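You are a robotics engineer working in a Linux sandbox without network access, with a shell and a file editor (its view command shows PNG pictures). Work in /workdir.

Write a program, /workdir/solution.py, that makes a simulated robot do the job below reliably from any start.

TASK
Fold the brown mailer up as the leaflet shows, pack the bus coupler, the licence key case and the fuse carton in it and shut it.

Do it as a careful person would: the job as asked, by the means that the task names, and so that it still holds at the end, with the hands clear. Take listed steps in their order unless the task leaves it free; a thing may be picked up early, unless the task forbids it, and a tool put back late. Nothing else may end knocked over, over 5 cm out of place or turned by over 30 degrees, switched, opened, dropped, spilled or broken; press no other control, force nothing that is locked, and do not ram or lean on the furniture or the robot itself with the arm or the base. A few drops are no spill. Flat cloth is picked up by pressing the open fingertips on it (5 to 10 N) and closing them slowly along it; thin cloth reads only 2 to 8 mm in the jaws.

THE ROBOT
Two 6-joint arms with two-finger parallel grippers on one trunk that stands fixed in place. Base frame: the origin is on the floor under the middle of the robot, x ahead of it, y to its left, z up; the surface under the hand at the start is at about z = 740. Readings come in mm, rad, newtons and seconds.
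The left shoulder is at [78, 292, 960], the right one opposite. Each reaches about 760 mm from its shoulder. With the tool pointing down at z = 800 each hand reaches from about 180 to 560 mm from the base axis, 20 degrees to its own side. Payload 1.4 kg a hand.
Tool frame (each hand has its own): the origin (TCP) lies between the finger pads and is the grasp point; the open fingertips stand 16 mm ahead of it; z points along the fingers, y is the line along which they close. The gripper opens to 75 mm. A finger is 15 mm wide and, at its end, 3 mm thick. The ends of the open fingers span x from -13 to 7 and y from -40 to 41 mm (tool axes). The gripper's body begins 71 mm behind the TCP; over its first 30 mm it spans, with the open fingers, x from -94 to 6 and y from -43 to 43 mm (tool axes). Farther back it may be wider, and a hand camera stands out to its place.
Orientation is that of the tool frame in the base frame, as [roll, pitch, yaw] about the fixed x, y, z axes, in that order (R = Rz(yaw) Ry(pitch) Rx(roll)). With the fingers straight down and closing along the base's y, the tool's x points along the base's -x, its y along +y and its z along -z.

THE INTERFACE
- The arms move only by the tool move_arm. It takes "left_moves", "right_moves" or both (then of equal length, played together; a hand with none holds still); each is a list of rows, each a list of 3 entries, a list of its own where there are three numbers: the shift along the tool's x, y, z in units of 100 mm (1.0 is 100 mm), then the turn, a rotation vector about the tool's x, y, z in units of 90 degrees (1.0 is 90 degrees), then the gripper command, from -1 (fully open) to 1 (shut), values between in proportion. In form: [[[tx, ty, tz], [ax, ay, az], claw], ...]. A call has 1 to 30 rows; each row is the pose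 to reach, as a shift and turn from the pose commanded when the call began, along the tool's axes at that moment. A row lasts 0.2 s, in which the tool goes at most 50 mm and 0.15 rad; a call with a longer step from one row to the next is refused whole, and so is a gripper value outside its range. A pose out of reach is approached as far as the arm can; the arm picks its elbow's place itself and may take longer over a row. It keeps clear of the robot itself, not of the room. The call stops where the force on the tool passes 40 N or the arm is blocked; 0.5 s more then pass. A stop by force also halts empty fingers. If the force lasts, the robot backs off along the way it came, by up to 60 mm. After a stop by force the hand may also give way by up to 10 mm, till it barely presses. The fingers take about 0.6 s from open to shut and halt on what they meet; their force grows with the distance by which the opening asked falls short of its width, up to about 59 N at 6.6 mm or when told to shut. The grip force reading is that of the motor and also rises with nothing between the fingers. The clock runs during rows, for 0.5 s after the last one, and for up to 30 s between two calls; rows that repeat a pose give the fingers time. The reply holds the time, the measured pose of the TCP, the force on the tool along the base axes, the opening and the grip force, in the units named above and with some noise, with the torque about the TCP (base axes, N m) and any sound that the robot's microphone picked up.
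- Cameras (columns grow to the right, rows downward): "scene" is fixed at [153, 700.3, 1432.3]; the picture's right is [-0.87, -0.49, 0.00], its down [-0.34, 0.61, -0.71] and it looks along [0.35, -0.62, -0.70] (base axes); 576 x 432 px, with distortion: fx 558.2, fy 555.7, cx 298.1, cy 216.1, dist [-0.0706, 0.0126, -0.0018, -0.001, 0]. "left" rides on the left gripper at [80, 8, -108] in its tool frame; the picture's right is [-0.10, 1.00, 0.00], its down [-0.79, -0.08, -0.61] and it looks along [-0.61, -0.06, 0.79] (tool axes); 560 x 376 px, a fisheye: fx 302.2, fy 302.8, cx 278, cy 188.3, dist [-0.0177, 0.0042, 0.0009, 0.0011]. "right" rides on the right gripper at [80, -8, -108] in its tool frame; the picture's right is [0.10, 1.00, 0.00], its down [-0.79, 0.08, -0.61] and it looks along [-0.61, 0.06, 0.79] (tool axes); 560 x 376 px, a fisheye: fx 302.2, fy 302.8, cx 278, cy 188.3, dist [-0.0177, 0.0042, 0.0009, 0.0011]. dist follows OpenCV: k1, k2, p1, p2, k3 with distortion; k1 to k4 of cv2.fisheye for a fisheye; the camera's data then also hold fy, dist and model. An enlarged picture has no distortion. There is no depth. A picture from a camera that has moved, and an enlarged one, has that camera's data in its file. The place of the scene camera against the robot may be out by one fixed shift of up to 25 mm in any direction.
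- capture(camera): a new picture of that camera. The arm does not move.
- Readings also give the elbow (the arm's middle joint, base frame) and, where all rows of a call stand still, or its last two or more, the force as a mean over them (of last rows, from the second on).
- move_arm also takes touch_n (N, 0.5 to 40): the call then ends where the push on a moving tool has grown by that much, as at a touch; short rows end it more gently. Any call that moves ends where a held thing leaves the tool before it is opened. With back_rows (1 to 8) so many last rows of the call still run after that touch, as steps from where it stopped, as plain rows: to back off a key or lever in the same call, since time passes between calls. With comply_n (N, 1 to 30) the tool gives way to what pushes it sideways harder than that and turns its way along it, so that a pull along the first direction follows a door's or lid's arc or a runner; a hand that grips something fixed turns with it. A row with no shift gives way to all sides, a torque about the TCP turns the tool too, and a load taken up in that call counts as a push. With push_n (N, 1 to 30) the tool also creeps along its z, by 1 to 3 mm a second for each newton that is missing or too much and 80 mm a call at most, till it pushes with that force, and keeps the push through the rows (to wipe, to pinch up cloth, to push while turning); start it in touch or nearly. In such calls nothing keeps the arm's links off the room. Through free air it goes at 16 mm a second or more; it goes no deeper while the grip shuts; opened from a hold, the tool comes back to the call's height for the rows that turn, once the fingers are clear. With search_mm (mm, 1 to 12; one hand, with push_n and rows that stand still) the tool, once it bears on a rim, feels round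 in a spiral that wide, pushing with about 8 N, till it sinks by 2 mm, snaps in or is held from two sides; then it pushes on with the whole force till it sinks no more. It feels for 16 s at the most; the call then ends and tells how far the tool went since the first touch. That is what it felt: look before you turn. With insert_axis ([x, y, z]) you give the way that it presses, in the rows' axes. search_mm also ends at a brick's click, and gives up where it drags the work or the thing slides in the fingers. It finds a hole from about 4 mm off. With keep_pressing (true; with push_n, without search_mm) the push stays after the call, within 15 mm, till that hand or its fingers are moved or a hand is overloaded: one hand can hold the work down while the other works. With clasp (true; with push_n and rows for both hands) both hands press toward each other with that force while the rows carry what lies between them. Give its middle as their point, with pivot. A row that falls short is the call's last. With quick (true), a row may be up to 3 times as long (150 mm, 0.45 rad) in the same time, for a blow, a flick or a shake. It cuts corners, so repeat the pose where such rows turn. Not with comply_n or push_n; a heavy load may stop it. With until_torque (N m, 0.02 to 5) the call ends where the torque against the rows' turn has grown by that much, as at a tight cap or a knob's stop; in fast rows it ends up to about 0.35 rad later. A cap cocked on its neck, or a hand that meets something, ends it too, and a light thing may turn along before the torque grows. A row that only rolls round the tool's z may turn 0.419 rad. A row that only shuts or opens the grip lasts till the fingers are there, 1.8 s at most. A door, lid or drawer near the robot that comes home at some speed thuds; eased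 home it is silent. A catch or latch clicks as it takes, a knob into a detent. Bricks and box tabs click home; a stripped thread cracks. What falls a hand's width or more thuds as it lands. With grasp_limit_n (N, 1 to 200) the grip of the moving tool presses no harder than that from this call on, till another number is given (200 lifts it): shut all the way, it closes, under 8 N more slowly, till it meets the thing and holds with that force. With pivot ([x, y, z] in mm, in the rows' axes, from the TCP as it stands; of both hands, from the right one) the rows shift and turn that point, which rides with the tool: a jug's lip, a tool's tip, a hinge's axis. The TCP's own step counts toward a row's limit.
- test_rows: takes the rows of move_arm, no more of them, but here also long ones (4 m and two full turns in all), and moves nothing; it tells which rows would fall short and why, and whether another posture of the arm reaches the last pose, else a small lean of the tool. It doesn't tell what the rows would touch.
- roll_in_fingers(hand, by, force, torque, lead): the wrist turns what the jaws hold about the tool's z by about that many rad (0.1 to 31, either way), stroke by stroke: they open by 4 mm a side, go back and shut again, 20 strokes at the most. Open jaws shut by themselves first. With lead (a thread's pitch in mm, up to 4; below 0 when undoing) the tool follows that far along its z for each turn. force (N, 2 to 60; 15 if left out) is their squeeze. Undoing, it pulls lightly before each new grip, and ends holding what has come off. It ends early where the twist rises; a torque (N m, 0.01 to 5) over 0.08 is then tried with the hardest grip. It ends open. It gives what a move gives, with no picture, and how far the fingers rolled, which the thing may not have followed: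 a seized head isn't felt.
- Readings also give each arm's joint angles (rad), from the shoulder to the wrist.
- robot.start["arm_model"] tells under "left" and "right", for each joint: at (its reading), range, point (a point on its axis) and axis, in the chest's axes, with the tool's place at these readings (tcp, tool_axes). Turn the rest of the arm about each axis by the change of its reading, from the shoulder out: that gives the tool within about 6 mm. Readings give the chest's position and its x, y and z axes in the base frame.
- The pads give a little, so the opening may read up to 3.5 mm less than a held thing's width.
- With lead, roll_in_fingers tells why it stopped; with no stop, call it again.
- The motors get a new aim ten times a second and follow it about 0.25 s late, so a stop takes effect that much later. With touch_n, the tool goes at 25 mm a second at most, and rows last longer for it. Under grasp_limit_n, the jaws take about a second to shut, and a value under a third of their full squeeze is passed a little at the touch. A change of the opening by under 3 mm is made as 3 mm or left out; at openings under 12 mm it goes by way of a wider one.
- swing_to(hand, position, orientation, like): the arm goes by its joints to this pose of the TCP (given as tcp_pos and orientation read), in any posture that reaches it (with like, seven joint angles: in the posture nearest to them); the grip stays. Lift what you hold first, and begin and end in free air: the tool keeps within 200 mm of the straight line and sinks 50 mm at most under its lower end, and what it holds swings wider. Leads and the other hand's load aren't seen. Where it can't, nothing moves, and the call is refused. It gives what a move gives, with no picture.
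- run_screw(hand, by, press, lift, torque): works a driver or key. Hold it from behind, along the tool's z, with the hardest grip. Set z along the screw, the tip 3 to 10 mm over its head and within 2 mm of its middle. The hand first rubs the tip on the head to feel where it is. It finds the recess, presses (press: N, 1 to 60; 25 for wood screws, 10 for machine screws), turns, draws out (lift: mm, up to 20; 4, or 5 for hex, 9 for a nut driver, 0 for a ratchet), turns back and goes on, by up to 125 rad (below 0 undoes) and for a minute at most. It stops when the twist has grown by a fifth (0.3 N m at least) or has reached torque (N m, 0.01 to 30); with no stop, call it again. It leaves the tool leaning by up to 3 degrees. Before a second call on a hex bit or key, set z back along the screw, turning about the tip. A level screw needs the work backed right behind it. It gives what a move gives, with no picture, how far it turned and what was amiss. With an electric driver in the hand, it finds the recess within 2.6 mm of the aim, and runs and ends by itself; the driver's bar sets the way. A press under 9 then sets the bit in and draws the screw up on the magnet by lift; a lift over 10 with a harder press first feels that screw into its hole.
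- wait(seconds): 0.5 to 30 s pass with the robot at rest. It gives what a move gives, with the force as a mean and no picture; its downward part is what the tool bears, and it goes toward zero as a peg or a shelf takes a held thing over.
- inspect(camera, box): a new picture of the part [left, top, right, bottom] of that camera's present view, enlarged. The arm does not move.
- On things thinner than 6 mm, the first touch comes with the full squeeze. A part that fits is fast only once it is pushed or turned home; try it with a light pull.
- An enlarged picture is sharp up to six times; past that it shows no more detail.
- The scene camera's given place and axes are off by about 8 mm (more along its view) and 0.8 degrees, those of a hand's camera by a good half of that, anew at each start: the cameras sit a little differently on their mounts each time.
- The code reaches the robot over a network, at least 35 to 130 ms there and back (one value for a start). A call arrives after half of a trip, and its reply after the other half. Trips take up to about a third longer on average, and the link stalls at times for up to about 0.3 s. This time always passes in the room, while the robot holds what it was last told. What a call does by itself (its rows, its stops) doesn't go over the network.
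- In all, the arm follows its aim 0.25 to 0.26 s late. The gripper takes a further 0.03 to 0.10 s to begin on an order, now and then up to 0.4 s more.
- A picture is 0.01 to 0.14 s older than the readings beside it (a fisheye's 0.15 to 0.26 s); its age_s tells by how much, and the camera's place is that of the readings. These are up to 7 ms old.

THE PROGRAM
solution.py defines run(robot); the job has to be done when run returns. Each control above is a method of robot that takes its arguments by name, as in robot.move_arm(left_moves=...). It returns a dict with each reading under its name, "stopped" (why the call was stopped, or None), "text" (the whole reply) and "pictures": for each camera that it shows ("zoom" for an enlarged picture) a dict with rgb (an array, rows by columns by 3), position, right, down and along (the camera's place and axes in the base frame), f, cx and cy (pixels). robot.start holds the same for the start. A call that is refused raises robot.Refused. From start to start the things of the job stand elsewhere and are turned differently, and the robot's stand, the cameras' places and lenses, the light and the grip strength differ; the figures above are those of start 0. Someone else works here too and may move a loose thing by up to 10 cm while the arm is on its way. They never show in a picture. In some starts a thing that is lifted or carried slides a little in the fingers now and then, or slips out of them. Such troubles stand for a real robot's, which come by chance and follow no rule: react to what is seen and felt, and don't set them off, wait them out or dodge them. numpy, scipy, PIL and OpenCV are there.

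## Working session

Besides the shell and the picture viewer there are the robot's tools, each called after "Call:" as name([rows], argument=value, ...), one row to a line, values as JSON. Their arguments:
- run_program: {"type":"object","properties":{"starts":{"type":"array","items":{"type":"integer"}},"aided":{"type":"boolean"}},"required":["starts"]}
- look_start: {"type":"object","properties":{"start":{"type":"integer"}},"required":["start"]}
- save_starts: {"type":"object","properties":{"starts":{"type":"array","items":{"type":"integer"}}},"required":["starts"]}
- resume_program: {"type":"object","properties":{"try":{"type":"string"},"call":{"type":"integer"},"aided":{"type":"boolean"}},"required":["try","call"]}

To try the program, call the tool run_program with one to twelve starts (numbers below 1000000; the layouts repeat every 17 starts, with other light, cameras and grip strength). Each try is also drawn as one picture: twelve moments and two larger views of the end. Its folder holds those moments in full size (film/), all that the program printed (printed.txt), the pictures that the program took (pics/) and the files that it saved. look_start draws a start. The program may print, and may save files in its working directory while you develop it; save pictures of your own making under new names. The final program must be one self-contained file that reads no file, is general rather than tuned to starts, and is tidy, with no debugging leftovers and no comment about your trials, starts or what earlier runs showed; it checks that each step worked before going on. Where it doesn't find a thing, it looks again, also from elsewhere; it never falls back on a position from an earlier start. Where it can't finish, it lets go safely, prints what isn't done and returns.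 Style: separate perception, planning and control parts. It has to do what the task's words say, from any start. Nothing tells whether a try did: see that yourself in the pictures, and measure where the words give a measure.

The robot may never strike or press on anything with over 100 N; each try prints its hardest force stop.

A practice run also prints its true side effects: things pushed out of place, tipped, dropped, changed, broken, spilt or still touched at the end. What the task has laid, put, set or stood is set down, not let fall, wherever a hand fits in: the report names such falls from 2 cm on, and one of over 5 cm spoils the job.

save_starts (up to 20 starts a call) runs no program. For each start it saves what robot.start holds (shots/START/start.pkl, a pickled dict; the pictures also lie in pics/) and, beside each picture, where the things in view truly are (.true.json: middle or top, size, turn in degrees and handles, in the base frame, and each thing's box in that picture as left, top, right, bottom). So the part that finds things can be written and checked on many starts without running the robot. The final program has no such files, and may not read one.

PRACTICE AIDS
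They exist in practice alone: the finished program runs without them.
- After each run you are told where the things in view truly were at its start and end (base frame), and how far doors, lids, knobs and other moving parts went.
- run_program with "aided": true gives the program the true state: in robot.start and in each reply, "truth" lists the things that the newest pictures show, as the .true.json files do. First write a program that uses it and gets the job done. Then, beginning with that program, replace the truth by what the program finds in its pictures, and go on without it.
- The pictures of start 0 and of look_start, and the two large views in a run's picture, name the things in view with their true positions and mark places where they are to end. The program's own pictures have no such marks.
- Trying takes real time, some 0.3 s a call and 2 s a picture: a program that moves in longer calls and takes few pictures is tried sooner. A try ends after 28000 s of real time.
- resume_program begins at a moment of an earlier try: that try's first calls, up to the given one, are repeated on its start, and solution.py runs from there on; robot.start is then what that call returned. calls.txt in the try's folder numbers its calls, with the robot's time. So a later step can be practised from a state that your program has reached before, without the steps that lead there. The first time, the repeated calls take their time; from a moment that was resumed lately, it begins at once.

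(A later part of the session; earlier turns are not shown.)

```bash
cd /workdir; cat src/d_vision.py
```

```text
# ======================================================================================
# Perception
# ======================================================================================

class View:
    """A picture of a hand camera: where the camera was, and what its colours tell."""

    def __init__(self, picture, model, tip, gap):
        self.hand, self.tip = model.hand, tip
        axes = np.column_stack([picture["right"], picture["down"], picture["along"]])
        self.read = vec(*picture["position"]), Rotation.from_matrix(axes).as_matrix()
        self.p, self.R = model.true_camera(tip, self.read)
        self.focal = vec(picture["f"], picture["fy"])
        self.centre = vec(picture["cx"], picture["cy"])
        self.bend = [*picture["dist"][::-1], 1.0]
        self._sort_colours(picture["rgb"])
        self.hidden = self._robot_parts(Pose(*model.true_tip(*tip), gap))
        self.evidence = ((2 * self.card - 1) * (1 - self.hidden)).astype(np.float32)

    def _sort_colours(self, rgb):
        """The gripper's grey body at the lower rim of the picture tells what is neutral."""
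        smooth = gaussian_filter(rgb.astype(np.float32), (0.6, 0.6, 0)) + 4
        self.height, self.width = smooth.shape[:2]
        body = smooth[-32:-6, self.width // 2 - 50:self.width // 2 + 50].reshape(-1, 3)
        self.rgb = smooth / np.exp(np.median(np.log(body / body[:, 1:2]), axis=0)).astype(np.float32)
        log = np.log(self.rgb)
        self.red, self.yellow = log[..., 0] - log[..., 1], log[..., 1] - log[..., 2]
        self.table = ramp(self.red, -0.03, -0.1) * ramp(self.yellow, 0.04, 0.12) * ramp(self.red, -0.36, -0.28)
        light = self.rgb.mean(axis=2)
        self.light = light / np.average(light, weights=self.table + 1e-3)
        self.card = (ramp(self.red, 0.0, 0.09) * ramp(self.yellow, 0.08, 0.16) * ramp(self.yellow, 0.75, 0.55)
                     * ramp(self.light, 0.22, 0.38))
        self.pale = (ramp(self.red, -0.16, -0.08) * ramp(self.red, 0.12, 0.08) * ramp(self.yellow, 0.4, 0.25)
                     * ramp(self.light, 1.2, 1.4))
        self.tints = {"green": ramp(self.red, -0.28, -0.42) * ramp(self.yellow, 0.15, 0.3),
                      "blue": ramp(self.red + self.yellow, -0.3, -0.6),
                      "yellow": ramp(self.yellow, 0.45, 0.75) * ramp(self.red, -0.15, 0.0),
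                      "grey": ramp(np.abs(self.red + 0.03), 0.15, 0.1) * ramp(np.abs(self.yellow + 0.05), 0.18, 0.13)}

    def _robot_parts(self, hand):
        """Grey patches that reach in from the picture's rim and are dark or lie where the gripper is."""
        gripper = cv2.dilate(silhouette(self, gripper_corners(hand)), np.ones((21, 21)))
        grey = (self.tints["grey"] > 0.5) & ((self.light < 0.72) | (gripper > 0))
        grey = cv2.morphologyEx(grey.astype(np.uint8), cv2.MORPH_OPEN, np.ones((5, 5)))
        patches = cv2.connectedComponents(cv2.dilate(grey, np.ones((7, 7))))[1]
        at_rim = np.concatenate([patches[0], patches[-1], patches[:, 0], patches[:, -1]])
        return np.isin(patches, at_rim[at_rim > 0]).astype(np.float32)

    def project(self, points, camera=None):
        p, R = camera or (self.p, self.R)
        q = (np.asarray(points) - p) @ R
        radius = np.hypot(q[..., 0], q[..., 1]) + 1e-9
        angle = np.minimum(np.arctan2(radius, q[..., 2]), 1.5)
        return self.centre + self.focal * q[..., :2] * (angle * np.polyval(self.bend, angle**2) / radius)[..., None]

    def shows(self, pixels, margin=4):
        return np.all((pixels >= margin) & (pixels < vec(self.width, self.height) - margin - 1), axis=-1)

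    @staticmethod
    def sample(image, pixels, order=1):
        return map_coordinates(image, [pixels[..., 1], pixels[..., 0]], order=order, mode="nearest")


def silhouette(view, bodies):
    """The pixels that some convex bodies cover."""
    mask = np.zeros(view.card.shape, np.uint8)
    for points in bodies:
        cv2.fillConvexPoly(mask, cv2.convexHull(np.round(16 * view.project(points)).astype(np.int32)), 1, shift=4)
    return mask


class TableMap:
    """A grid over the table: rows along x, columns along y."""

    def __init__(self, cell, x_range=(0, 900), y_range=(-620, 620)):
        self.cell = cell
        x, y = np.meshgrid(np.arange(*x_range, cell), np.arange(*y_range, cell), indexing="ij")
        self.points = np.stack([x, y, np.full(x.shape, TABLE_Z)], axis=-1)

    @classmethod
    def around(cls, place):
        return cls(2.0, (place.x - 130, place.x + 130), (place.y - 130, place.y + 130))

    def paint(self, view, image, height=0.0):
        """A layer of a picture laid on the table, and which cells the picture shows."""
        pixels = view.project(self.points + vec(0, 0, height))
        steep = np.linalg.norm(self.points - view.p, axis=-1) < 2.2 * (view.p[2] - TABLE_Z)
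        seen = steep & view.shows(pixels) & (view.sample(view.hidden, pixels, 0) == 0)
        return view.sample(image, pixels), seen

    def mosaic(self, views, layer, height):
        """A layer of several pictures laid on the table; those taken from most nearly above count most."""
        total, weights = 0.0, 1e-9
        for view in views:
            values, seen = self.paint(view, layer(view), height)
            weight = seen / (1 + (np.linalg.norm(self.points[..., :2] - view.p[:2], axis=-1) / 150)**6)
            total, weights = total + weight * values, weights + weight
        return total / weights


def find_thing(name, views, grid, floor=0.0):
    """Where a thing lies: the best match of its size, its tint and its pale label. None if nothing matches."""
    thing = THINGS[name]
    tints = [grid.mosaic(views, lambda view: view.tints[tint], floor + THING_HEIGHT / 2) for tint in thing.tints]
    label = grid.mosaic(views, lambda view: view.pale, floor + THING_HEIGHT / 2)
    body = cv2.morphologyEx(np.max([*tints, label], axis=0), cv2.MORPH_CLOSE, np.ones(2 * [int(15 / grid.cell)]))
    offsets = TableMap(grid.cell, (-60, 61), (-60, 61)).points
    best = (0.6, None)
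    for yaw in range(-90, 90, 4):
        beyond = np.max(np.abs(offsets @ rot_z(yaw))[..., :2] - (thing.length / 2, thing.width / 2), axis=-1)
        top, around = ramp(beyond, 3, -3), ramp(beyond, 0, 9) * ramp(beyond, 18, 15)
        score = (mean_under(body, top) - mean_under(body, around)) * (
            ramp(mean_under(tints[0], top), 0.02, 0.07) * ramp(mean_under(label, top), 0.01, 0.04))
        at = np.unravel_index(np.argmax(score), score.shape)
        if score[at] > best[0]:
            best = score[at], Frame(*grid.points[at][:2], yaw)
    return best[1]


def mean_under(image, shape):
    return cv2.filter2D(image, -1, shape / shape.sum(), borderType=cv2.BORDER_CONSTANT)


class Room:
    """The table's front edge, and what stands on the table apart from the flat blank and the things to pack."""

    def __init__(self, views, blank, things):
        grid = TableMap(4.0)
        table, seen = np.array([grid.paint(view, view.table) for view in views]).transpose(1, 0, 2, 3)
        bare = np.max(table * seen, axis=0) > 0.5
        self.edge = grid.points[np.argmax(bare.sum(axis=1) > 40), 0, 0]
        taken = cv2.morphologyEx((seen.any(axis=0) & ~bare).astype(np.uint8), cv2.MORPH_OPEN, np.ones((3, 3)))
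        points = grid.points[(taken > 0) & (grid.points[..., 0] > self.edge + 12)]
        known = np.vstack([*placed_plates(blank, {}), *(thing_rim(*thing) for thing in things.items())])
        self.standing = points[~on_blank(blank.to_local(points)) & (distances(points, known) > 16)] + vec(0, 0, 45)


def search_blank(views):
    """The rough place of the flat blank: the best match of its shape to the card in the pictures."""
    grid = TableMap(8.0)
    evidence = np.zeros(grid.points.shape[:2], np.float32)
    for view in views:
        card, seen = grid.paint(view, view.card)
        evidence += seen * (2 * card - 1)
    offsets = TableMap(grid.cell, (-328, 329), (-328, 329)).points
    best = (-np.inf, None)
    for yaw in range(0, 360, 4):
        local = (offsets @ rot_z(yaw))[..., :2]
        shape = on_blank(local.reshape(-1, 2)).reshape(local.shape[:2]).astype(np.float32)
        score = cv2.filter2D(evidence, -1, 2 * shape - cv2.dilate(shape, np.ones((9, 9))),
                             borderType=cv2.BORDER_CONSTANT)
        at = np.unravel_index(np.argmax(score), score.shape)
        if score[at] > best[0]:
            best = score[at], Frame(*grid.points[at][:2], yaw)
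    return best[1]


def find_rim(view, pixels, outward, reach):
    """Near each pixel, the place where card ends in the outward direction, and whether it does."""
    steps = np.arange(-reach - 2, reach + 2.01, 0.5)
    lines = pixels[:, None] + steps[None, :, None] * outward[:, None]
    card = view.sample(view.card, lines)
    drop = edge = card[:, :-8] - card[:, 8:]
    if reach <= 4:
        red = view.sample(view.rgb[..., 0], lines)
        edge = (red[:, 3:-5] - red[:, 5:-3]) * (drop > 0.3)
    rows, at = np.arange(len(pixels)), np.clip(np.argmax(edge, axis=1), 1, edge.shape[1] - 2)
    before, peak, after = edge[rows, at - 1], edge[rows, at], edge[rows, at + 1]
    shift = steps[4:-4][at] + 0.5 * np.clip((before - after) / (2 * (before - 2 * peak + after) - 1e-9), -1, 1)
    found = pixels + shift[:, None] * outward
    return found, view.shows(found) & (drop[rows, at] > 0.4) & (view.sample(view.hidden, found, 0) == 0)


def pixel_normals(view, points, normals, camera=None):
    """Pixels of points on level rims, and the direction across the rim at each."""
    pixels = view.project(points, camera)
    along = view.project(points + np.cross((0, 0, 1), normals), camera) - pixels
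    across = along[:, ::-1] * (1, -1) / (np.linalg.norm(along, axis=1, keepdims=True) + 1e-9)
    return pixels, across * np.sign(np.sum(across * (view.project(points + normals, camera) - pixels), 1))[:, None]


def robust_step(residuals, size, scale, damping):
    """One Gauss-Newton step from zero that gives little weight to residuals beyond scale."""
    r = residuals(np.zeros(size))
    J = np.column_stack([(residuals(0.1 * unit) - r) / 0.1 for unit in np.eye(size)])
    weights = 1 / (1 + (r / scale)**2)
    return -np.linalg.solve(J.T @ (J * weights[:, None]) + damping * np.eye(size), J.T @ (weights * r))


Sighting = namedtuple("Sighting", "hand tip read p R")


def sight_blank(view, guess):
    """The camera's place and axes in the frame of the flat blank; None if its outline doesn't fit."""
    points, normals = BLANK_RIM
    p, R = guess.to_local(view.p), guess.R.T @ view.R
    for reach in (30, 24, 16, 10, 6, 4, 3, 3):
        pixels, across = pixel_normals(view, points, normals, (p, R))
        found, good = find_rim(view, pixels, across, reach)
        if good.sum() < 60:
            return None

        def misses(x):
            camera = p + x[:3], from_rotvec(x[3:] / 200) @ R
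            return np.sum((view.project(points[good], camera) - found[good]) * across[good], axis=1)

        for _ in range(4):
            x = robust_step(misses, 6, max(0.5, reach / 4), 0.3 if reach > 6 else 0.02)
            p, R = p + x[:3], from_rotvec(x[3:] / 200) @ R
    close = np.sum(np.abs(misses(np.zeros(6))) < 0.7)
    open_to_view = np.sum(view.shows(pixels) & (view.sample(view.hidden, pixels, 0) == 0))
    return Sighting(view.hand, view.tip, view.read, p, R) if close > max(70, 0.55 * open_to_view) else None


def blank_frame(view, sighting):
    """Where the blank lies by one picture."""
    R = view.R @ sighting.R.T
    yaw = np.degrees(np.arctan2(R[1, 0] - R[0, 1], R[0, 0] + R[1, 1]))
    return Frame(*(view.p - R @ sighting.p)[:2], yaw)


def all_agree(sightings, models, frame):
    """Whether all sightings show the blank in the same place."""
    return all(np.linalg.norm(frame.to_world(seen.p) - models[seen.hand].true_camera(seen.tip, seen.read)[0]) < 10
               for seen in sightings)


def cover(views, box, angles):
    """By how many pixels card outweighs other things within the mailer's silhouette."""
    plates = placed_plates(box, angles)
    return sum(cv2.sumElems(view.evidence * silhouette(view, plates))[0] for view in views)


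def rim_pixels(view, box, angles):
    """The pixels of the plates' points, the direction across the rim at each, and which the robot doesn't hide."""
    pixels = view.project(np.vstack(placed_plates(box, angles)))
    along = view.project(np.vstack(placed_plates(box, angles, 1.0))) - pixels
    across = along[:, ::-1] * (1, -1) / (np.linalg.norm(along, axis=1, keepdims=True) + 1e-9)
    return pixels, across, view.shows(pixels) & (view.sample(view.hidden, pixels, 0) == 0) & across.any(axis=1)


def outline_marks(view, box, angles, reach):
    """The plates' points that lie on the silhouette and in view; the way out there; where card ends, and if it does."""
    mask = silhouette(view, placed_plates(box, angles))
    pixels, across, shown = rim_pixels(view, box, angles)
    side = view.sample(mask, pixels - 1.8 * across, 0).astype(int) - view.sample(mask, pixels + 1.8 * across, 0)
    index = np.flatnonzero((side != 0) & shown)
    outward = (side[:, None] * across)[index]
    return index, outward, *find_rim(view, pixels[index], outward, reach)


def fit_outline(views, box, angles, creases):
    """The mailer's frame and the angles of some creases by its outline, and the share of the outline that fits."""
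    def unpack(x):
        return (Frame(box.x + x[0], box.y + x[1], box.yaw + x[2] / 2),
                {**angles, **{name: angles[name] + change for name, change in zip(creases, x[3:])}})

    def misses(x, marks):
        points = np.vstack(placed_plates(*unpack(x)))
        return np.concatenate([np.sum((view.project(points[index]) - found) * outward, axis=1)[good]
                               for view, (index, outward, found, good) in zip(views, marks)])

    x = np.zeros(3 + len(creases))
    for reach in (16, 12, 8, 5, 5):
        marks = [outline_marks(view, *unpack(x), reach) for view in views]
        for _ in range(2):
            x = x + robust_step(lambda step: np.append(misses(x + step, marks), (x + step) / 3), len(x), reach / 4, 0.5)
    return *unpack(x), np.sum(np.abs(misses(x, marks)) < 2) / max(40, sum(len(index) for index, *_ in marks))


def unobstructed(view, box, angles, points):
    """Which of some points no panel hides from the camera."""
    eye, points, free = box.to_local(view.p), box.to_local(points), np.ones(len(points), bool)
    for name, (R, t) in fold(angles).items():
        start, rays = (eye - t) @ R, (points - eye) @ R
        share = (CARD / 2 - start[2]) / (rays[:, 2] + 1e-9)
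        in_front = (share > 0) & ((1 - share) * np.linalg.norm(rays, axis=1) > 6)
        free &= ~(in_front & inside(PANELS[name].outline, start + share[:, None] * rays))
    return free


def rim_contrast(views, box, angles, flap):
    """How sharply the brightness changes across the free rim of a flap; this also shows against other card."""
    rim, steps = free_rim(flap), []
    for view in views:
        pixels, across, shown = (values[rim] for values in rim_pixels(view, box, angles))
        shown &= unobstructed(view, box, angles, np.vstack(placed_plates(box, angles))[rim])
        line = np.log([view.sample(view.light, pixels + offset * across) for offset in np.arange(-2.5, 3)])
        steps += list(np.minimum(np.abs(line[3:] - line[:3]).max(axis=0), 0.2)[shown])
    return np.sum(steps) / (len(steps) + 15)


def nearby_frames(box, shifts, turns):
    return [Frame(box.x + dx, box.y + dy, box.yaw + turn) for dx, dy, turn in product(shifts, shifts, turns)]


def read_mailer(views, box, guesses, creases):
    """The mailer's frame, its angles and the share of its outline that fits, from guesses at the angles.

    Large panels are told by the silhouette, and small flaps by their rims.
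    """
    large = [name for name in creases if name not in SMALL_FLAPS]
    angles = max(guesses, key=lambda guess: cover(views, box, guess))
    for shift, turn in ((10, 3), (4, 1.5)):
        box = max(nearby_frames(box, (0, -shift, shift), (0, -turn, turn)), key=lambda frame: cover(views, frame, angles))
        for name in large:
            best = max(CREASE_ANGLES, key=lambda a: cover(views, box, {**angles, name: a}) - 5 * abs(a - angles[name]))
            angles = {**angles, name: best}
    box, angles, _ = fit_outline(views, box, angles, large)
    for name in creases:
        if name in SMALL_FLAPS:
            angles[name] = max(CREASE_ANGLES, key=lambda a: rim_contrast(views, box, {**angles, name: a}, name))
    return fit_outline(views, box, angles, creases)


def search_mailer(views, box, angles):
    """The rough frame of a mailer that has been moved."""
    for shifts, turns in ((range(-120, 121, 30), (0, -20, 20)), ((0, -15, 15), range(-24, 25, 6))):
        box = max(nearby_frames(box, shifts, turns), key=lambda frame: cover(views, frame, angles))
    return box


def lies_inside(name, views, box, floor):
    """Whether a thing's tints show on top of what the mailer holds."""
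    x, y = np.meshgrid(np.arange(-40, 41, 2.0), np.arange(-66, 67, 2.0))
    points = box.to_world(np.stack([x, y, np.full(x.shape, floor + THING_HEIGHT)], axis=-1))
    return any(view.sample(sum(view.tints[tint] for tint in THINGS[name].tints) * (1 - view.hidden),
                           view.project(points)).mean() > 0.08 for view in views)


def calibrate(groups, frames, touches):
    """The arm models and blank frames that explain what was seen and felt.

    There is one group of sightings for each frame; a touch is a hand, its pose read and the true height.
    """
    count = len(ArmModel.SPREAD)

    def unpack(x):
        models = {hand: ArmModel(hand, ArmModel.USUAL + ArmModel.SPREAD * x[i * count:(i + 1) * count])
                  for i, hand in enumerate(HANDS)}
        moves = x[2 * count:].reshape(-1, 3)
        return models, [Frame(f.x + m[0], f.y + m[1], f.yaw + m[2]) for f, m in zip(frames, moves)]

    def misses(x):
        models, placed = unpack(x)
        result = [x[:2 * count], [(models[hand].true_tip(*tip)[0][2] - z) / 0.6 for hand, tip, z in touches]]
        for group, frame in zip(groups, placed):
            for seen in group:
                p, R = models[seen.hand].true_camera(seen.tip, seen.read)
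                turn = to_rotvec(frame.R @ seen.R @ R.T)
                result += [(frame.to_world(seen.p) - p + np.cross(turn, 200 * R[:, 2])) / 0.7, np.degrees(turn) / 0.15]
        return np.concatenate(result)

    x = np.zeros(2 * count + 3 * len(frames))
    for scale in (100, 100, 4, 3):
        x = x + robust_step(lambda step: misses(x + step), len(x), scale, 1e-4)
    return unpack(x)
```

```bash
cd /workdir; cat src/e_plan.py src/f_control.py
```

```text
# ======================================================================================
# Planning
# ======================================================================================

TABLE_FRICTION = 0.55
DRAG_RADIUS = 105.0
LIFTING_CORNER = (3, 10, -10)
CARRY_HEIGHT = 105.0
SCOOPS = [(0, 3.2), (0, 3.8), (-20, 2.8), (20, 3.4)]


def home_pose(hand, gap=0.0):
    return WORLD.pose(260, 330 * SIDE[hand], 235, DOWN, gap)


def survey_poses(hand):
    """Views of the table on a hand's side, from the middle outward."""
    s = SIDE[hand]
    return [WORLD.pose(x, s * y, z, tool_axes(-15, s * lean, -s * 90), MAX_GAP)
            for x, y, z, lean in ((310, 200, 290, 0), (350, 330, 250, -8), (340, 450, 260, -14))]


def calibration_poses(hand, blank):
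    """Views of the blank in which the wrist is turned in many ways."""
    s = SIDE[hand]
    centre = Frame(np.clip(blank.x, 350, 420), s * np.clip(s * blank.y, 0, 100), 0)
    views = [(0, 60, 170, 0, 0, -90), (0, 130, 130, 10, 25, -45), (-20, 90, 120, -22, 20, -50),
             (-60, 0, 130, -22, 0, 0), (-60, 30, 190, -8, 0, 0), (-40, 90, 100, 0, 48, 0), (-10, 20, 130, -10, 35, 70)]
    return [centre.pose(x, s * y, z, tool_axes(lean_x, s * lean_y, s * spin))
            for x, y, z, lean_x, lean_y, spin in views]


def overview_pose(hand, box):
    """A view of the whole mailer from this hand's side."""
    s = SIDE[hand]
    return WORLD.pose(min(box.x - 20, 400), s * max(s * box.y + 90, 70), 215, tool_axes(-14, 0, -s * 80), MAX_GAP)


def mailer_poses(hand, box):
    """Views of the mailer that keep to this hand's side of it."""
    s = SIDE[hand]
    x, y = np.clip(box.x, 340, 420), np.clip(s * box.y, -30, 120)
    return [WORLD.pose(x + dx, s * (y + dy), z, tool_axes(lean_x, s * lean_y, s * spin), MAX_GAP)
            for dx, dy, z, lean_x, lean_y, spin in
            ((10, 230, 190, 0, 35, -95), (-20, 140, 215, -14, 8, -80), (-60, 200, 200, -10, 22, -65))]


def backed_off(pose, distance):
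    return pose._replace(p=pose.p - distance * pose.R[:, 2])


def shifted(pose, shift):
    return pose._replace(p=pose.p + shift)


def raised(pose, height):
    return shifted(pose, vec(0, 0, height))


def pressing(pose, down):
    return pose._replace(force=pose.force - vec(0, 0, down))


def between(start, end, share):
    return Frame(*(start.origin + share * (end.origin - start.origin))[:2], start.yaw + share * wrap(end.yaw - start.yaw))


def way(*frames, count=16):
    """Frames along straight ways from each of these to the next."""
    return [between(start, end, t) for start, end in zip(frames, frames[1:]) for t in np.linspace(0, 1, count)]


Route = namedtuple("Route", "via sideways ahead")


def swept_points(blank, route):
    """Where the blank's rim passes on a route; the lid stands upright on the last leg."""
    rim = BLANK_RIM[0][::3]
    return np.array([frame.to_world(rim) for frame in way(blank, route.via, route.sideways)]
                    + [frame.to_world(np.minimum(rim, (BASE_X, np.inf, CARD))) for frame in way(route.sideways, route.ahead)])


def plan_route(room, blank):
    """Where to slide the blank, where to have it lie sideways and where to face ahead, clear of what stands about."""
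    ahead = Frame(max(395, room.edge + 55), 0, 0)
    shifts = [(0, 0), *((far * cosd(a), far * sind(a)) for far in (35, 70) for a in range(0, 360, 45))]
    routes = [Route(Frame(blank.x + dx, blank.y + dy, blank.yaw), Frame(x, y, 90), ahead)
              for dx, dy in shifts for x in range(350, 451, 20) for y in (10, -20) if blank.x + dx >= min(blank.x, 300)]

    def cost(route):
        crowding = np.maximum(25 - distances(swept_points(blank, route), room.standing).min(axis=1), 0)
        return (np.sum(crowding**2) / 2 + np.linalg.norm(route.via.origin - blank.origin)
                + abs(route.sideways.x - max(390, room.edge + 90)) - route.sideways.y)

    return min(routes, key=cost)


def parking_places(room, hand, place, in_the_way, keep_clear):
    """Places to tow a thing to, the best first: near, free, within reach and away from what is to be kept clear."""
    s = SIDE[hand]
    spots = TableMap(15.0, (max(room.edge + 50, 225), 720), sorted((s * 100, s * 500))).points.reshape(-1, 3)
    lines = place.origin + np.linspace(0, 1, 12)[:, None, None] * (spots - place.origin)
    gaps = distances(lines, np.vstack([room.standing, in_the_way]))
    length, reach = np.linalg.norm(spots - place.origin, axis=1), distances(spots, shoulder(hand)[None])
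    lacking = np.maximum([58 - gaps[-1], 75 - distances(spots, keep_clear), reach - 640], 0).sum(axis=0)
    cost = (length * (1 + 0.4 * np.maximum(48 - gaps, 0).mean(axis=0)) + 15 * lacking
            + np.maximum(90 - gaps[-1], 0) + 0.5 * np.maximum(reach - 470, 0))
    return [Frame(*spots[i, :2], place.yaw) for i in np.argsort(cost)]


def tow_pose(hand, place, up, down=0.0, pull=np.zeros(3)):
    """The fingertips over the middle of a thing, the hand leaning toward its shoulder if that is far."""
    out = (place.origin - shoulder(hand))[:2]
    lean = np.clip((np.linalg.norm(out) - 420) * 0.2, 0, 45) * out / np.linalg.norm(out)
    return WORLD.pose(place.x, place.y, up, tool_axes(*-lean, -SIDE[hand] * 75), 0.0, down * (TABLE_FRICTION * pull - (0, 0, 1)))


def over_thing(hand, place):
    return backed_off(tow_pose(hand, place, THING_HEIGHT), 110)._replace(gap=MAX_GAP)


def nearer_hand(place):
    return "left" if place.y > 0 else "right"


Grip = namedtuple("Grip", "place lean")


def choose_grip(model, place, in_the_way):
    """The most upright grip on a thing that the arm reaches with the hand clear; None if there is none."""
    for lean, frame in product((14, 20, 26, 32), (place, place.turned(180))):
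        poses = [item_grip(frame, lean, up, MAX_GAP) for up in (4, 60, CARRY_HEIGHT)]
        if all(model.reaches(pose, 0.12) and hand_clearance(pose, in_the_way) > 0 for pose in poses):
            return Grip(frame, lean)
    return None


def drag_poses(grip, height):
    """Both hands' fingertips on opposite sides of a frame's origin."""
    poses = {}
    for hand, s in SIDE.items():
        tip = grip.to_world((0, s * DRAG_RADIUS, height))
        out = tip[:2] - shoulder(hand)[:2]
        lean = np.clip((np.linalg.norm(out) - 400) * 0.2, 0, 38)
        poses[hand] = Pose(tip, tool_axes(-lean, s * 20, -s * 60))
    return poses


def drag_stroke(start, end, down=4.0):
    """Paths on which the fingertips, pressing on the blank, slide it from one frame to another."""
    steps = [drag_poses(between(start, end, t), CARD) for t in np.linspace(0, 1, 9)]
    paths = {}
    for hand in HANDS:
        ways = np.gradient([step[hand].p for step in steps], axis=0)
        paths[hand] = [step[hand]._replace(force=down * (TABLE_FRICTION * way / np.linalg.norm(way) - vec(0, 0, 1)))
                       for step, way in zip(steps, ways)]
    return paths


class Flap:
    """Fingertip poses at a flap that reaches out toward a hand, hinged at a distance from the middle."""

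    def __init__(self, hand, frame, hinge, length, width, along=0.0, preload=3.2):
        self.hand, self.s, self.frame = hand, SIDE[hand], frame
        self.hinge, self.length, self.width, self.along, self.preload = hinge, length, width, along, preload

    def at(self, out, up, lean, inward=0.0, upward=0.0):
        axes = tool_axes(np.interp(lean, (45, 70), (-10, -22)), self.s * lean)
        return self.frame.pose(self.along, self.s * (self.hinge + out), up, axes, 0.0, (0, -self.s * inward, upward))

    def around(self, radius, angle, lean, behind=0.0, onward=0.0, endwise=0.0):
        """On the outer face of the flap when it stands at angle, pushing it onward and toward its hinge."""
        c, s = cosd(angle), sind(angle)
        return self.at(radius * c + behind * s, CARD / 2 + radius * s - behind * c, lean,
                       onward * s + endwise * c, onward * c - endwise * s)

    def cornered(self, pose, lean, tilt, spin):
        """The pose with the fingertips tilted and spun, so that one of their corners leads."""
        return pose._replace(R=self.frame.R @ tool_axes(tilt, self.s * lean, self.s * spin))

    def locate(self, pose):
        """Distance out from the hinge and height of a pose."""
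        local = self.frame.to_local(pose.p)
        return self.s * local[1] - self.hinge, local[2]


def round_lid(work):
    """The left hand's way round the upright lid to the middle of the mailer, while that lies sideways."""
    return [work.pose(-120, y, 200, tool_axes(-10)) for y in (250, 0)]


class Ear:
    """Fingertip poses low on the outer face of an ear; end is 1 for the back wall and -1 for the front wall."""
    HEIGHT = 13.0

    def __init__(self, hand, box, end, wall_angle):
        self.box, self.s, self.end = box, SIDE[hand], end
        self.inward = vec(-end * sind(wall_angle), 0, cosd(wall_angle))
        self.foot = vec(end * (BASE_X + self.HEIGHT * cosd(wall_angle)), self.s * EAR_Y, CARD / 2 + self.HEIGHT)
        self.axes = tool_axes(-32, self.s * 55) if end > 0 else tool_axes(-10, self.s * 48)

    def behind(self, angle, share=1.0):
        """Past the right angle the fingertips slide outward on the ear, which keeps them from bending its wall back."""
        side = vec(0, self.s, 0)
        along, onward = cosd(angle) * side + sind(angle) * self.inward, cosd(angle) * self.inward - sind(angle) * side
        radius = np.interp(angle, (0, 30, 90, 120, 145), (41, 35, 23, 27, 37))
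        clearance = CARD / 2 + 2 + 6 * abs(cosd(angle))
        push = share * np.interp(angle, (0, 20, 90, 135, 150), (0, 1.0, 2.6, 2.2, 5.5 if self.end > 0 else 2.6))
        force = push * (onward + np.interp(angle, (80, 130, 150), (0, 0.8, 0.45)) * along)
        return self.box.pose(*(self.foot + radius * along - clearance * onward), self.axes, 0.0, force)


def behind_back(hand, box, angle, radius=50):
    """The fingertips, coming from the side, on the outer face of the back wall when it stands at angle."""
    s, c, n = SIDE[hand], cosd(angle), sind(angle)
    push = np.interp(angle, (75, 98), (0, 2.6))
    return box.pose(BASE_X + radius * c + 8 * n, s * 62, CARD / 2 + radius * n - 8 * c, tool_axes(2, s * 63), 0.0,
                    (-push * n, 0, push * c))


def tilted(pose, box, hand, angle):
    """Where a pose goes when the mailer is tilted about the foot of one side, so that this hand's side rises."""
    turn = from_rotvec(np.radians(angle) * SIDE[hand] * box.R[:, 0])
    foot = box.to_world((0, -SIDE[hand] * BASE_Y, 0))
    return pose._replace(p=foot + turn @ (pose.p - foot) + vec(0, 0, 4), R=turn @ pose.R)


def straddle(hand, box, outer, inner, along=-15.0, force=(0, 0)):
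    """The open jaws with their tips at two points (out from the middle, up) of a side wall's cross-section."""
    s, outer, inner = SIDE[hand], vec(*outer), vec(*inner)
    (out, up), span = (outer + inner) / 2, outer - inner
    axes = tool_axes(-25, s * np.degrees(np.arctan2(-span[1], span[0])))
    return box.pose(along, s * out, up, axes, min(np.linalg.norm(span), MAX_GAP), (0, s * force[0], force[1]))


def wall_pinch(hand, box, up, gap, down=0.0, out=85.0):
    """The jaws across a side wall, leaning so far that the palm can come down on the wall's top."""
    s = SIDE[hand]
    return box.pose(28, s * out, up, tool_axes(-44, -s * 2), gap, (0, 0, -down))


def front_grip(hand, box, out, along, up, gap, down=0.0):
    """The jaws across the front wall, out from its upright place and along it toward the hand's side."""
    s = SIDE[hand]
    return box.pose(-BASE_X - out, s * along, up, rot_y(-2) @ rot_z(-s * 90) @ tool_axes(-28), gap, (0, 0, -down))


def item_grip(frame, lean, up, gap, down=0.0):
    """The jaws across a thing that lies along the frame's x axis; the hand leans toward -x, where its camera is."""
    return frame.pose(0, 0, up + 6 * sind(lean), tool_axes(-lean), gap, (0, 0, -down))


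def over_box(hand, box, lean, x, y, up, gap=0.0, down=0.0):
    """The jaws with a thing that lies along the mailer, y toward the hand's side."""
    s = SIDE[hand]
    return item_grip(Frame(*box.to_world((x, s * y, 0))[:2], box.yaw - s * 90), lean, up, gap, down)


def lid_clamp(hand, box, out, gap):
    """The jaws, coming from the side over the flat wing, across the upright lid."""
    s = SIDE[hand]
    return box.pose(BASE_X, s * out, 125, tool_axes(0, s * 65, -s * 90), gap)


def behind_wing(hand, box, angle, share=1.0):
    """One fingertip on the outer face of a wing; from the right angle on, the other one backs the lid."""
    s, c, n, radius = SIDE[hand], cosd(angle), sind(angle), 42.0
    clearance = CARD / 2 + np.interp(angle, (0, 90, 130), (5, 6, 2))
    x, y = BASE_X - radius * n + clearance * c, WING_Y + radius * c + clearance * n
    gap = np.interp(angle, (0, 90, 110), (52, 52, 0)) + ramp(angle, 90, 110) * (BASE_X + CARD / 2 - x)
    push = share * crease_moment(90, angle) / radius
    force = (-push * max(c, 0), -s * push * n, 0)
    return box.pose(x + gap / 2, s * y, 128, tool_axes(np.interp(angle, (0, 130), (-6, 6)), s * 56, s * 90), gap, force)


def lid_section(lid, tuck, radius, clearance):
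    """The lid's free edge and a point off the tuck flap's outer face, as (x, z), and the normal of that face."""
    edge = vec(BASE_X, CARD / 2 + LID_X - BASE_X) + (TUCK_X - LID_X) * vec(-sind(lid), cosd(lid))
    along, normal = vec(-sind(lid + tuck), cosd(lid + tuck)), vec(cosd(lid + tuck), sind(lid + tuck))
    return edge, edge + radius * along + (CARD / 2 + clearance) * normal, normal


def behind_tuck(hand, box, angle, push=0.0, radius=48.0):
    """The fingertips on the outer face of the tuck flap while the lid stands upright."""
    s = SIDE[hand]
    _, (x, z), normal = lid_section(0, angle, radius, 4)
    axes = rot_y(np.interp(angle, (30, 100), (0, -20))) @ tool_axes(0, s * 45, -s * 90)
    return box.pose(x, s * 40, z, axes, 0.0, (-push * normal[0], 0, -push * normal[1]))


def tuck_angle(box, pose):
    """The angle of the tuck flap when the fingertips lie on it."""
    x, z = box.to_local(pose.p)[::2] - lid_section(0, 0, 0, 0)[0]
    return np.degrees(np.arctan2(-x, z) + np.arcsin(min(1, (CARD / 2 + 4) / np.hypot(x, z))))


def corner_pinch(hand, box, lid, tuck, lean, slack=0.0, radius=40.0):
    """One fingertip on the tuck flap and the other, but for some slack, on the lid."""
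    s = SIDE[hand]
    edge, front, _ = lid_section(lid, tuck, radius, 2)
    across, normal = vec(cosd(lean), -sind(lean)), vec(cosd(lid), sind(lid))
    gap = min((CARD / 2 + (edge - front) @ normal) / (across @ normal) + slack, MAX_GAP)
    x, z = front + gap / 2 * across
    return box.pose(x, s * 20, z, rot_y(lean) @ tool_axes(0, s * 25, -s * 90), gap, (0, 0, -np.interp(tuck, (60, 105), (0, 3))))


def on_lid(hand, box, lid, above=0.0, down=0.0):
    """The fingertips on the lid, near its free edge."""
    s = SIDE[hand]
    edge, _, _ = lid_section(lid, 0, 0, 0)
    x, z = edge - 24 * vec(-sind(lid), cosd(lid)) + (CARD / 2 + 2) * vec(cosd(lid), sind(lid))
    return box.pose(x, s * 48, z + above, tool_axes(-10, s * 48), 0.0, (0, 0, -down))

# ======================================================================================
# Control
# ======================================================================================

class Stopped(Failure):
    """A move could not be made as it was planned."""


class Slipped(Stopped):
    """The jaws closed in on what they held."""


class Arms:
    """Moves the fingertips along paths that are given in true coordinates."""
    ROWS_PER_CALL = 30

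    def __init__(self, robot):
        self.robot = robot
        self.reply = robot.start
        self.models = {hand: ArmModel(hand) for hand in HANDS}
        self.sent = {hand: self.read_tip(hand) for hand in HANDS}
        self.aims = {hand: self.tip(hand) for hand in HANDS}
        self.heard = ""

    def adopt(self, models):
        self.models = models
        self.aims = {hand: Pose(*models[hand].true_tip(*self.sent[hand]), self.aims[hand].gap) for hand in HANDS}

    def read_tip(self, hand):
        R = Rotation.from_euler("xyz", self.reply[hand + "_orientation"]).as_matrix()
        return vec(*self.reply[hand + "_tcp_pos"]) + TCP_TO_TIP * R[:, 2], R

    def opening(self, hand):
        return float(np.clip(self.reply[hand + "_gripper_width"], 0, MAX_GAP))

    def tip(self, hand):
        """Where the fingertips are."""
        return Pose(*self.models[hand].true_tip(*self.read_tip(hand)), self.opening(hand))

    def push(self, hand):
        """The force that the fingertips exert, judged by how far the joints have yielded."""
        q = inverse(hand, *self.read_tip(hand))[0]
        return np.linalg.lstsq(give(hand, q), inverse(hand, *self.sent[hand])[0] - q, rcond=None)[0]

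    def look(self, hand):
        picture = self.robot.capture(camera=hand)["pictures"][hand]
        return View(picture, self.models[hand], self.read_tip(hand), self.opening(hand))

    def wait(self, seconds):
        self.reply = self.robot.wait(seconds=seconds)

    def move(self, step=30.0, turn=7.0, rest=0, squeeze=None, **paths):
        """Straight through the poses given for each hand, by step mm and turn degrees a row."""
        paths = {hand: [path] if isinstance(path, Pose) else path for hand, path in paths.items()}
        options = {"grasp_limit_n": squeeze} if squeeze else {}
        self._play({hand: self._subdivide(hand, path, step, turn) for hand, path in paths.items()}, rest, **options)
        self.aims.update({hand: path[-1] for hand, path in paths.items()})

    def swing(self, rest=0, **goals):
        """To a pose by the joints: for long ways through free air."""
        rows = {}
        for hand, goal in goals.items():
            start, end = inverse(hand, *self.sent[hand])[0], self._joints(hand, goal)
            fine = [forward(hand, q) for q in np.linspace(start, end, 21)]
            longest = max(max(np.linalg.norm(a[0] - b[0]) / 38, np.linalg.norm(to_rotvec(a[1].T @ b[1])) / 0.135)
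                          for a, b in zip(fine, fine[1:]))
            count = max(1, int(np.ceil(20 * longest)))
            rows[hand] = [Pose(*forward(hand, q), goal.gap) for q in np.linspace(start, end, count + 1)[1:]]
        self._play(rows, rest)
        self.aims.update(goals)

    def follow(self, hand, path, limit=25.0):
        """Along a path against a load: each pose is commanded beyond itself by what the fingertips lagged so far."""
        lead = np.zeros(3)
        for pose in path:
            self.move(step=10, **{hand: shifted(pose, lead)})
            lead = lead + pose.p - self.tip(hand).p
            lead = lead * limit / max(limit, np.linalg.norm(lead))

    def _joints(self, hand, pose):
        q, margin = self.models[hand].joints_for(pose)
        if margin < 0.015:
            raise Stopped(f"the {hand} hand does not reach {np.round(pose.p)}")
        return q

    def _subdivide(self, hand, path, step, turn):
        rows, start = [], self.aims[hand]
        for end in path:
            w = to_rotvec(start.R.T @ end.R)
            first, last = (forward(hand, self._joints(hand, pose)) for pose in (start, end))
            count = int(np.ceil(max(np.linalg.norm(last[0] - first[0]) / step,
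                                    np.degrees(np.linalg.norm(to_rotvec(first[1].T @ last[1]))) / turn, 1)))
            for t in np.arange(1, count + 1) / count:
                pose = Pose(start.p + t * (end.p - start.p), start.R @ from_rotvec(t * w),
                            start.gap + t * (end.gap - start.gap), start.force + t * (end.force - start.force))
                rows.append(Pose(*forward(hand, self._joints(hand, pose)), pose.gap))
            start = end
        return rows

    def _play(self, rows, rest, **options):
        count = max(len(path) for path in rows.values()) + rest
        rows = {hand: path + path[-1:] * (count - len(path)) for hand, path in rows.items()}
        for first in range(0, count, self.ROWS_PER_CALL):
            part = {hand: path[first:first + self.ROWS_PER_CALL] for hand, path in rows.items()}
            moves = {hand + "_moves": [self._row(hand, pose) for pose in path] for hand, path in part.items()}
            try:
                self.reply = self.robot.move_arm(**moves, **options)
            except self.robot.Refused as refusal:
                raise Stopped(f"a move was refused: {refusal}") from refusal
            self.heard += self.reply["text"]
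            self.sent.update({hand: path[-1][:2] for hand, path in part.items()})
            if self.reply["stopped"] or "out of reach" in self.reply["text"]:
                self.sent = {hand: self.read_tip(hand) for hand in HANDS}
                self.adopt(self.models)
                reason = self.reply["stopped"] or "a pose was out of reach"
                raise (Slipped if "left the tool" in reason else Stopped)(reason)

    def _row(self, hand, pose):
        p, R = self.sent[hand]
        shift = R.T @ (pose.p - TCP_TO_TIP * pose.R[:, 2] - p + TCP_TO_TIP * R[:, 2])
        claw = float(np.clip(1 - 2 * pose.gap / MAX_GAP, -1, 1))
        return [(shift / 100).tolist(), (to_rotvec(R.T @ pose.R) / (np.pi / 2)).tolist(), claw]
```

```bash
cd /workdir; sed -n 1,330p src/g_job.py
```

```text
# ======================================================================================
# The job
# ======================================================================================

class Job:
    def __init__(self, robot):
        self.arms = Arms(robot)
        self.box = self.room = self.route = self.holder = None
        self.angles = dict.fromkeys(PANELS, 0.0)
        self.things = {}
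        self.groups, self.frames, self.touches = [], [], []

    # ---- looking ---------------------------------------------------------------------

    def go_home(self, *hands):
        self.arms.swing(**{hand: home_pose(hand) for hand in hands or HANDS})

    def look_from(self, hand, pose):
        self.arms.swing(rest=2, **{hand: pose})
        return self.arms.look(hand)

    def find_blank(self):
        self.go_home()
        self.arms.swing(rest=2, **{hand: survey_poses(hand)[0] for hand in HANDS})
        views = [self.arms.look(hand) for hand in HANDS]
        guess = search_blank(views)
        for view in views:
            sighting = sight_blank(view, guess)
            if sighting:
                self.box = blank_frame(view, sighting)
        if self.box is None:
            raise Failure("the flat mailer was not found")
        self.go_home()

    def learn_arms(self):
        """Views of the blank and a touch on it tell how the arms truly lie; the blank has to lie still meanwhile."""
        for _ in range(3):
            self.find_blank()
            self.groups, self.frames, self.touches, sightings = [], [], [], []
            for hand in HANDS:
                sightings += [sight_blank(self.look_from(hand, pose), self.box)
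                              for pose in calibration_poses(hand, self.box) if self.arms.models[hand].reaches(pose)]
                self.go_home(hand)
            if all(sum(seen.hand == hand for seen in sightings if seen) >= 4 for hand in HANDS):
                self.note_sightings(sightings, self.box)
                self.feel_blank()
                self.look_at_blank(self.box)
                if self.frames[0].near(self.frames[1], 8, 3) and all_agree(self.groups[0], self.arms.models, self.frames[0]):
                    return
            self.arms.adopt({hand: ArmModel(hand) for hand in HANDS})
        raise Failure("the blank could not be measured")

    def note_sightings(self, group, frame):
        self.groups.append([sighting for sighting in group if sighting])
        models, self.frames = calibrate(self.groups, [*self.frames, frame], self.touches)
        self.arms.adopt(models)
        self.box = self.frames[-1]

    def feel_blank(self):
        """Both hands come down on the blank, which tells the true height of the fingertips."""
        grip = Frame(self.box.x, self.box.y, np.clip(wrap(self.box.yaw, 90), -30, 30))
        self.arms.swing(**drag_poses(grip, 90))
        self.arms.move(**drag_poses(grip, 20))
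        for height in (2, -3, -8, -13):
            self.arms.move(step=8, **{hand: pressing(pose, 4) for hand, pose in drag_poses(grip, height).items()})
            if all(self.arms.push(hand)[2] < -3.5 for hand in HANDS):
                break
        self.touches = [(hand, self.arms.read_tip(hand), TABLE_Z + CARD) for hand in HANDS]
        self.lift_off(*HANDS)
        self.go_home()

    def look_at_blank(self, guess):
        group = []
        for hand in HANDS:
            view = self.look_from(hand, overview_pose(hand, guess))
            group.append(sight_blank(view, guess) or sight_blank(view, search_blank([view])))
            self.go_home(hand)
            if group[-1]:
                guess = blank_frame(view, group[-1])
        self.note_sightings(group, guess)

    def survey(self, *hands):
        views = []
        for poses in zip(*map(survey_poses, hands)):
            self.arms.swing(rest=2, **dict(zip(hands, poses)))
            views += [self.arms.look(hand) for hand in hands]
        self.go_home(*hands)
        return views

    def find_things(self, *names):
        views = self.survey(*HANDS)
        for name in names:
            self.things[name] = find_thing(name, views, TableMap(3.0))
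            if self.things[name] is None:
                raise Failure(f"the {name} was not found")
        return views

    def look_round(self):
        self.room = Room(self.find_things(*THINGS), self.box, self.things)
        self.route = plan_route(self.room, self.box)

    def approach(self, name, hand, hover):
        """Brings a hand over a thing and looks again; tells whether the thing lies about where it was expected."""
        expected = self.things[name]
        place = find_thing(name, [self.look_from(hand, hover)], TableMap.around(expected))
        if place is None:
            self.go_home(hand)
            self.find_things(name)
            return False
        self.things[name] = place
        return np.linalg.norm(place.origin - expected.origin) < 25 and abs(wrap(place.yaw - expected.yaw, 180)) < 15

    def observe(self, hand, creases=()):
        """Looks where the mailer stands and how far some creases, which were just worked on, are folded."""
        guesses = [{**self.angles, **{name: rest_of(name).usual for name in creases}}, self.angles]
        for _ in range(3):
            views = [self.look_from(hand, pose) for pose in mailer_poses(hand, self.box)]
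            self.go_home(hand)
            box, angles, share = read_mailer(views, self.box, guesses, sorted({"back", "front", "lid", *creases}, key=list(PANELS).index))
            if share > 0.7:
                self.box, self.angles = box, angles
                return views
            self.box = search_mailer(views, self.box, guesses[0])
        raise Failure("the mailer was not seen where and as it should be")

    def is_folded(self, crease):
        return self.angles[crease] >= rest_of(crease).least

    # ---- making room -----------------------------------------------------------------

    def mailer_points(self):
        return np.vstack(placed_plates(self.box, self.angles))

    def places_for(self, name, keep_clear):
        place = self.things[name]
        others = [thing_rim(*thing) for thing in self.things.items() if thing[0] != name]
        return parking_places(self.room, nearer_hand(place), place, np.vstack([self.mailer_points(), *others]), keep_clear)

    def tow(self, name, goal):
        """The fingertips press on a thing and draw it over the table."""
        arms, hand = self.arms, nearer_hand(self.things[name])
        if self.approach(name, hand, over_thing(hand, self.things[name])):
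            start = self.things[name]
            pull = (goal.origin - start.origin) / max(np.linalg.norm(goal.origin - start.origin), 1)
            arms.move(**{hand: tow_pose(hand, start, 45)})
            arms.move(step=8, **{hand: [tow_pose(hand, start, THING_HEIGHT, down) for down in (0, 4)]})
            arms.move(step=10, **{hand: [tow_pose(hand, place, THING_HEIGHT, 4, pull) for place in way(start, goal, count=5)]})
            self.lift_off(hand)
            self.things[name] = goal
            self.approach(name, hand, over_thing(hand, goal))
        self.go_home(hand)

    def clear_way(self):
        swept = swept_points(self.box, self.route).reshape(-1, 3)
        for name in THINGS:
            for margin in (25, 18, 12, 6):
                if distances(thing_rim(name, self.things[name]), swept).min() > margin:
                    break
                self.tow(name, self.places_for(name, swept)[0])

    # ---- sliding the blank -----------------------------------------------------------

    def slide_blank(self, goal):
        for _ in range(8):
            if self.box.near(goal, 20, 7):
                return
            turn, shift = wrap(goal.yaw - self.box.yaw), (goal.origin - self.box.origin)[:2]
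            share = 1 / np.ceil(max(abs(turn) / 56, np.linalg.norm(shift) / 130))
            self.look_at_blank(self.drag(share * turn, share * shift))
        raise Failure("the blank could not be turned")

    def drag(self, turn, shift):
        arms, box = self.arms, self.box
        stroke = 1.38 * turn + 5 * np.sign(turn)
        start, end = Frame(box.x, box.y, -stroke / 2), Frame(box.x + shift[0], box.y + shift[1], stroke / 2)
        arms.swing(**drag_poses(start, 90))
        arms.move(step=15, **{hand: [raised(pose, 10), pressing(pose, 4)] for hand, pose in drag_poses(start, CARD).items()})
        arms.move(step=9, **drag_stroke(start, end))
        self.lift_off(*HANDS)
        self.go_home()
        return Frame(end.x, end.y, box.yaw + turn)

    # ---- holding and lifting ---------------------------------------------------------

    def press(self, hand, pose, down=12):
        self.arms.swing(**{hand: backed_off(raised(pose, 40), 130)})
        self.arms.move(**{hand: [backed_off(raised(pose, 12), 30), raised(pose, 12)]})
        self.arms.move(step=10, **{hand: [pose, pressing(pose, down)]})

    def lift_off(self, *hands):
        tips = {hand: self.arms.tip(hand) for hand in hands}
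        self.arms.move(step=15, **{hand: [tip, raised(tip, 10)] for hand, tip in tips.items()})
        self.arms.move(**{hand: [backed_off(raised(tip, 10), 30), backed_off(raised(tip, 40), 100)]
                          for hand, tip in tips.items()})

    def let_go(self):
        """Opens both hands a little where they are and draws them back."""
        self.holder = None
        for hand in HANDS:
            tip = self.arms.tip(hand)._replace(gap=min(self.arms.opening(hand) + 20, MAX_GAP))
            with suppress(Stopped):
                self.arms.move(step=10, rest=3, squeeze=200, **{hand: tip})
            with suppress(Stopped):
                self.arms.move(step=20, **{hand: [backed_off(tip, 60), raised(backed_off(tip, 90), 40)]})
            with suppress(Stopped):
                self.go_home(hand)

    def catch_edge(self, flap):
        """Presses one corner of the fingertips against the edge of a flat flap.

        Returns a function that gives the pose which holds that edge at an angle.
        """
        arms, hand = self.arms, flap.hand

        def beside(out, up, inward=0.0, upward=0.0):
            return flap.cornered(flap.at(flap.length + out, up, 3, inward, upward), *LIFTING_CORNER)

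        arms.swing(**{hand: flap.at(flap.length + 14, 100, 5)})
        arms.move(**{hand: beside(12, 12)})
        arms.move(step=8, **{hand: beside(12, -1, upward=-5)})
        table = flap.locate(arms.tip(hand))[1]
        arms.move(step=6, **{hand: [beside(12, table), beside(2, table, flap.preload), beside(2, table, flap.preload, -6)]})
        edge = flap.locate(arms.tip(hand))[0]

        def holding(angle, load, axes=LIFTING_CORNER):
            return raised(flap.cornered(flap.around(edge, angle, 0, 1.5, load, flap.preload), *axes), table)

        return holding

    def scoop(self, flap, height, load):
        """Drags the edge of a long flap up by friction and rolls the fingertips under it.

        The far corner of the fingertips lifts; tilting then brings their near corner below the card.
        """
        holding = self.catch_edge(flap)
        lift = [(0, 3, 10, -10), (0.07, 3, 10, -10), (0.2, 3, 10, -10), (0.33, 3, 10, -10), (0.5, 3, -26, -10),
                (0.65, 28, -26, -5), (0.85, 52, -24, 0), (1, 70, -22, 0)]
        path = [holding(np.degrees(np.arcsin(share * height / flap.length)), load, axes) for share, *axes in lift]
        self.arms.move(step=12, turn=6, **{flap.hand: path})

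    def crease(self, flap, leans, start, top=170, radius=52):
        """With the fingertips behind a flap, folds it over, waits for it to set and lets it back gently."""
        def on_flap(angle, share=1.0):
            return flap.around(radius, angle, np.interp(angle, *leans), 4,
                               share * crease_moment(flap.width, angle) / radius)

        self.arms.move(step=12, **{flap.hand: [on_flap(a) for a in range(start, top + 1, 5)]})
        self.arms.wait(8)
        self.arms.move(step=10, **{flap.hand: [on_flap(a, np.interp(a, (0.47 * top, 0.85 * top), (0, 1)))
                                               for a in np.linspace(top, 0.38 * top, top // 12)]})

    # ---- the leaflet's steps ---------------------------------------------------------

    def raise_back(self, attempt):
        if self.angles["back"] < 10:
            self.slide_blank(self.route.sideways)
        arms, work = self.arms, self.box.turned(-90)
        along, preload = SCOOPS[attempt % len(SCOOPS)]
        chain = Flap("left", work, BASE_X, TUCK_END - BASE_X, 2 * EAR_Y, along, preload)
        self.press("right", work.pose(0, -28, CARD, tool_axes(0, -50)), 16)
        self.scoop(chain, 60, 0.3)
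        arms.move(step=10, left=[chain.around(radius, a, 70, 4, crease_moment(chain.width, a) / radius)
                                 for radius, a in ((170, 26), (135, 40), (90, 48))])
        self.crease(chain, ((55, 100), (70, 45)), 55)
        arms.move(left=[chain.at(70, 45, 60), chain.at(200, 110, 30)])
        self.go_home("left")
        self.lift_off("right")
        self.go_home("right")

    def raise_front(self):
        """A flat front wall is too short to be dragged up: tipping the blank back by its lid lets the fingertips under it."""
        arms, work = self.arms, self.box.turned(-90)
        wall = Flap("right", work, BASE_X, WALL, 2 * EAR_Y, along=-20)
        before_lid, hold = work.pose(-20, 10, 185, tool_axes(-25)), work.pose(-25, 24, CARD, tool_axes(-10))
        arms.swing(right=wall.at(WALL + 60, 80, 50))
        arms.move(left=[*round_lid(work), before_lid], right=wall.at(WALL + 18, 8, 62))
        arms.move(step=14, left=work.pose(-20, 150, 185, tool_axes(-25)))
        arms.move(step=15, right=wall.at(WALL - 24, 7, 62))
        arms.move(step=14, left=before_lid)
        arms.move(left=[work.pose(-45, 10, 100, tool_axes(-10)), raised(hold, 15)])
        arms.move(step=10, left=[hold, pressing(hold, 25)])
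        arms.move(step=10, right=wall.around(52, 12, 62, 4))
        self.crease(wall, ((55, 90, 140), (62, 45, 55)), 20, 150, 54)
        arms.move(right=[wall.at(70, 60, 40), wall.at(130, 130, 20)])
        self.go_home("right")
        arms.move(step=15, left=[arms.tip("left"), raised(hold, 12)])
        arms.move(left=[work.pose(-45, 10, 100, tool_axes(-10)), *reversed(round_lid(work))])
        self.go_home("left")

    def grip_front(self, hand, along):
        arms, box = self.arms, self.box
        arms.move(**{hand: [front_grip(hand, box, 14, along, 110, 60), front_grip(hand, box, 14, along, 46, 60)]})
        arms.move(step=4, rest=2, squeeze=200, **{hand: front_grip(hand, box, 2, along, 46, 0)})
        if arms.opening(hand) < 0.8:
            raise Stopped("the jaws missed the front wall")
        self.holder = hand

    def slide_mailer(self, along):
        """The hand that holds the front wall slides the mailer to its place and holds it down there."""
        hand, goal = self.holder, self.route.ahead
        self.arms.move(turn=4, **{hand: [front_grip(hand, frame, 2, along, 46, 0, 2) for frame in way(self.box, goal)]})
        self.arms.move(step=10, **{hand: front_grip(hand, goal, 2, along, 46, 0, 15)})
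        self.box = goal
        self.observe(OTHER[hand])

    def hold_front(self, hand, along=40):
        if self.holder == hand and self.box.near(self.route.ahead, 20, 7):
            return
        self.leave_front()
        self.arms.swing(**{hand: front_grip(hand, self.box, 20, along + 100, 160, 60)})
        self.grip_front(hand, along)
        if self.box.near(self.route.ahead, 16, 6):
            self.arms.move(step=10, **{hand: front_grip(hand, self.box, 2, along, 46, 0, 15)})
        else:
            self.slide_mailer(along)

    def leave_front(self):
        hand, self.holder = self.holder, None
        if hand:
            tip = self.arms.tip(hand)
            along, box = SIDE[hand] * self.box.to_local(tip.p)[1], self.box
            self.arms.move(step=10, **{hand: tip._replace(gap=0.0)})
            self.arms.move(step=3, rest=2, **{hand: shifted(tip, -8 * box.R[:, 0])._replace(gap=45.0)})
            self.arms.move(**{hand: [front_grip(hand, box, 10, along, 115, 45), front_grip(hand, box, 20, along + 100, 160, 45)]})
            self.go_home(hand)

    def turn_ahead(self):
        """The left hand reaches round the lid for the standing front wall and turns the mailer by it."""
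        for _ in range(3):
```

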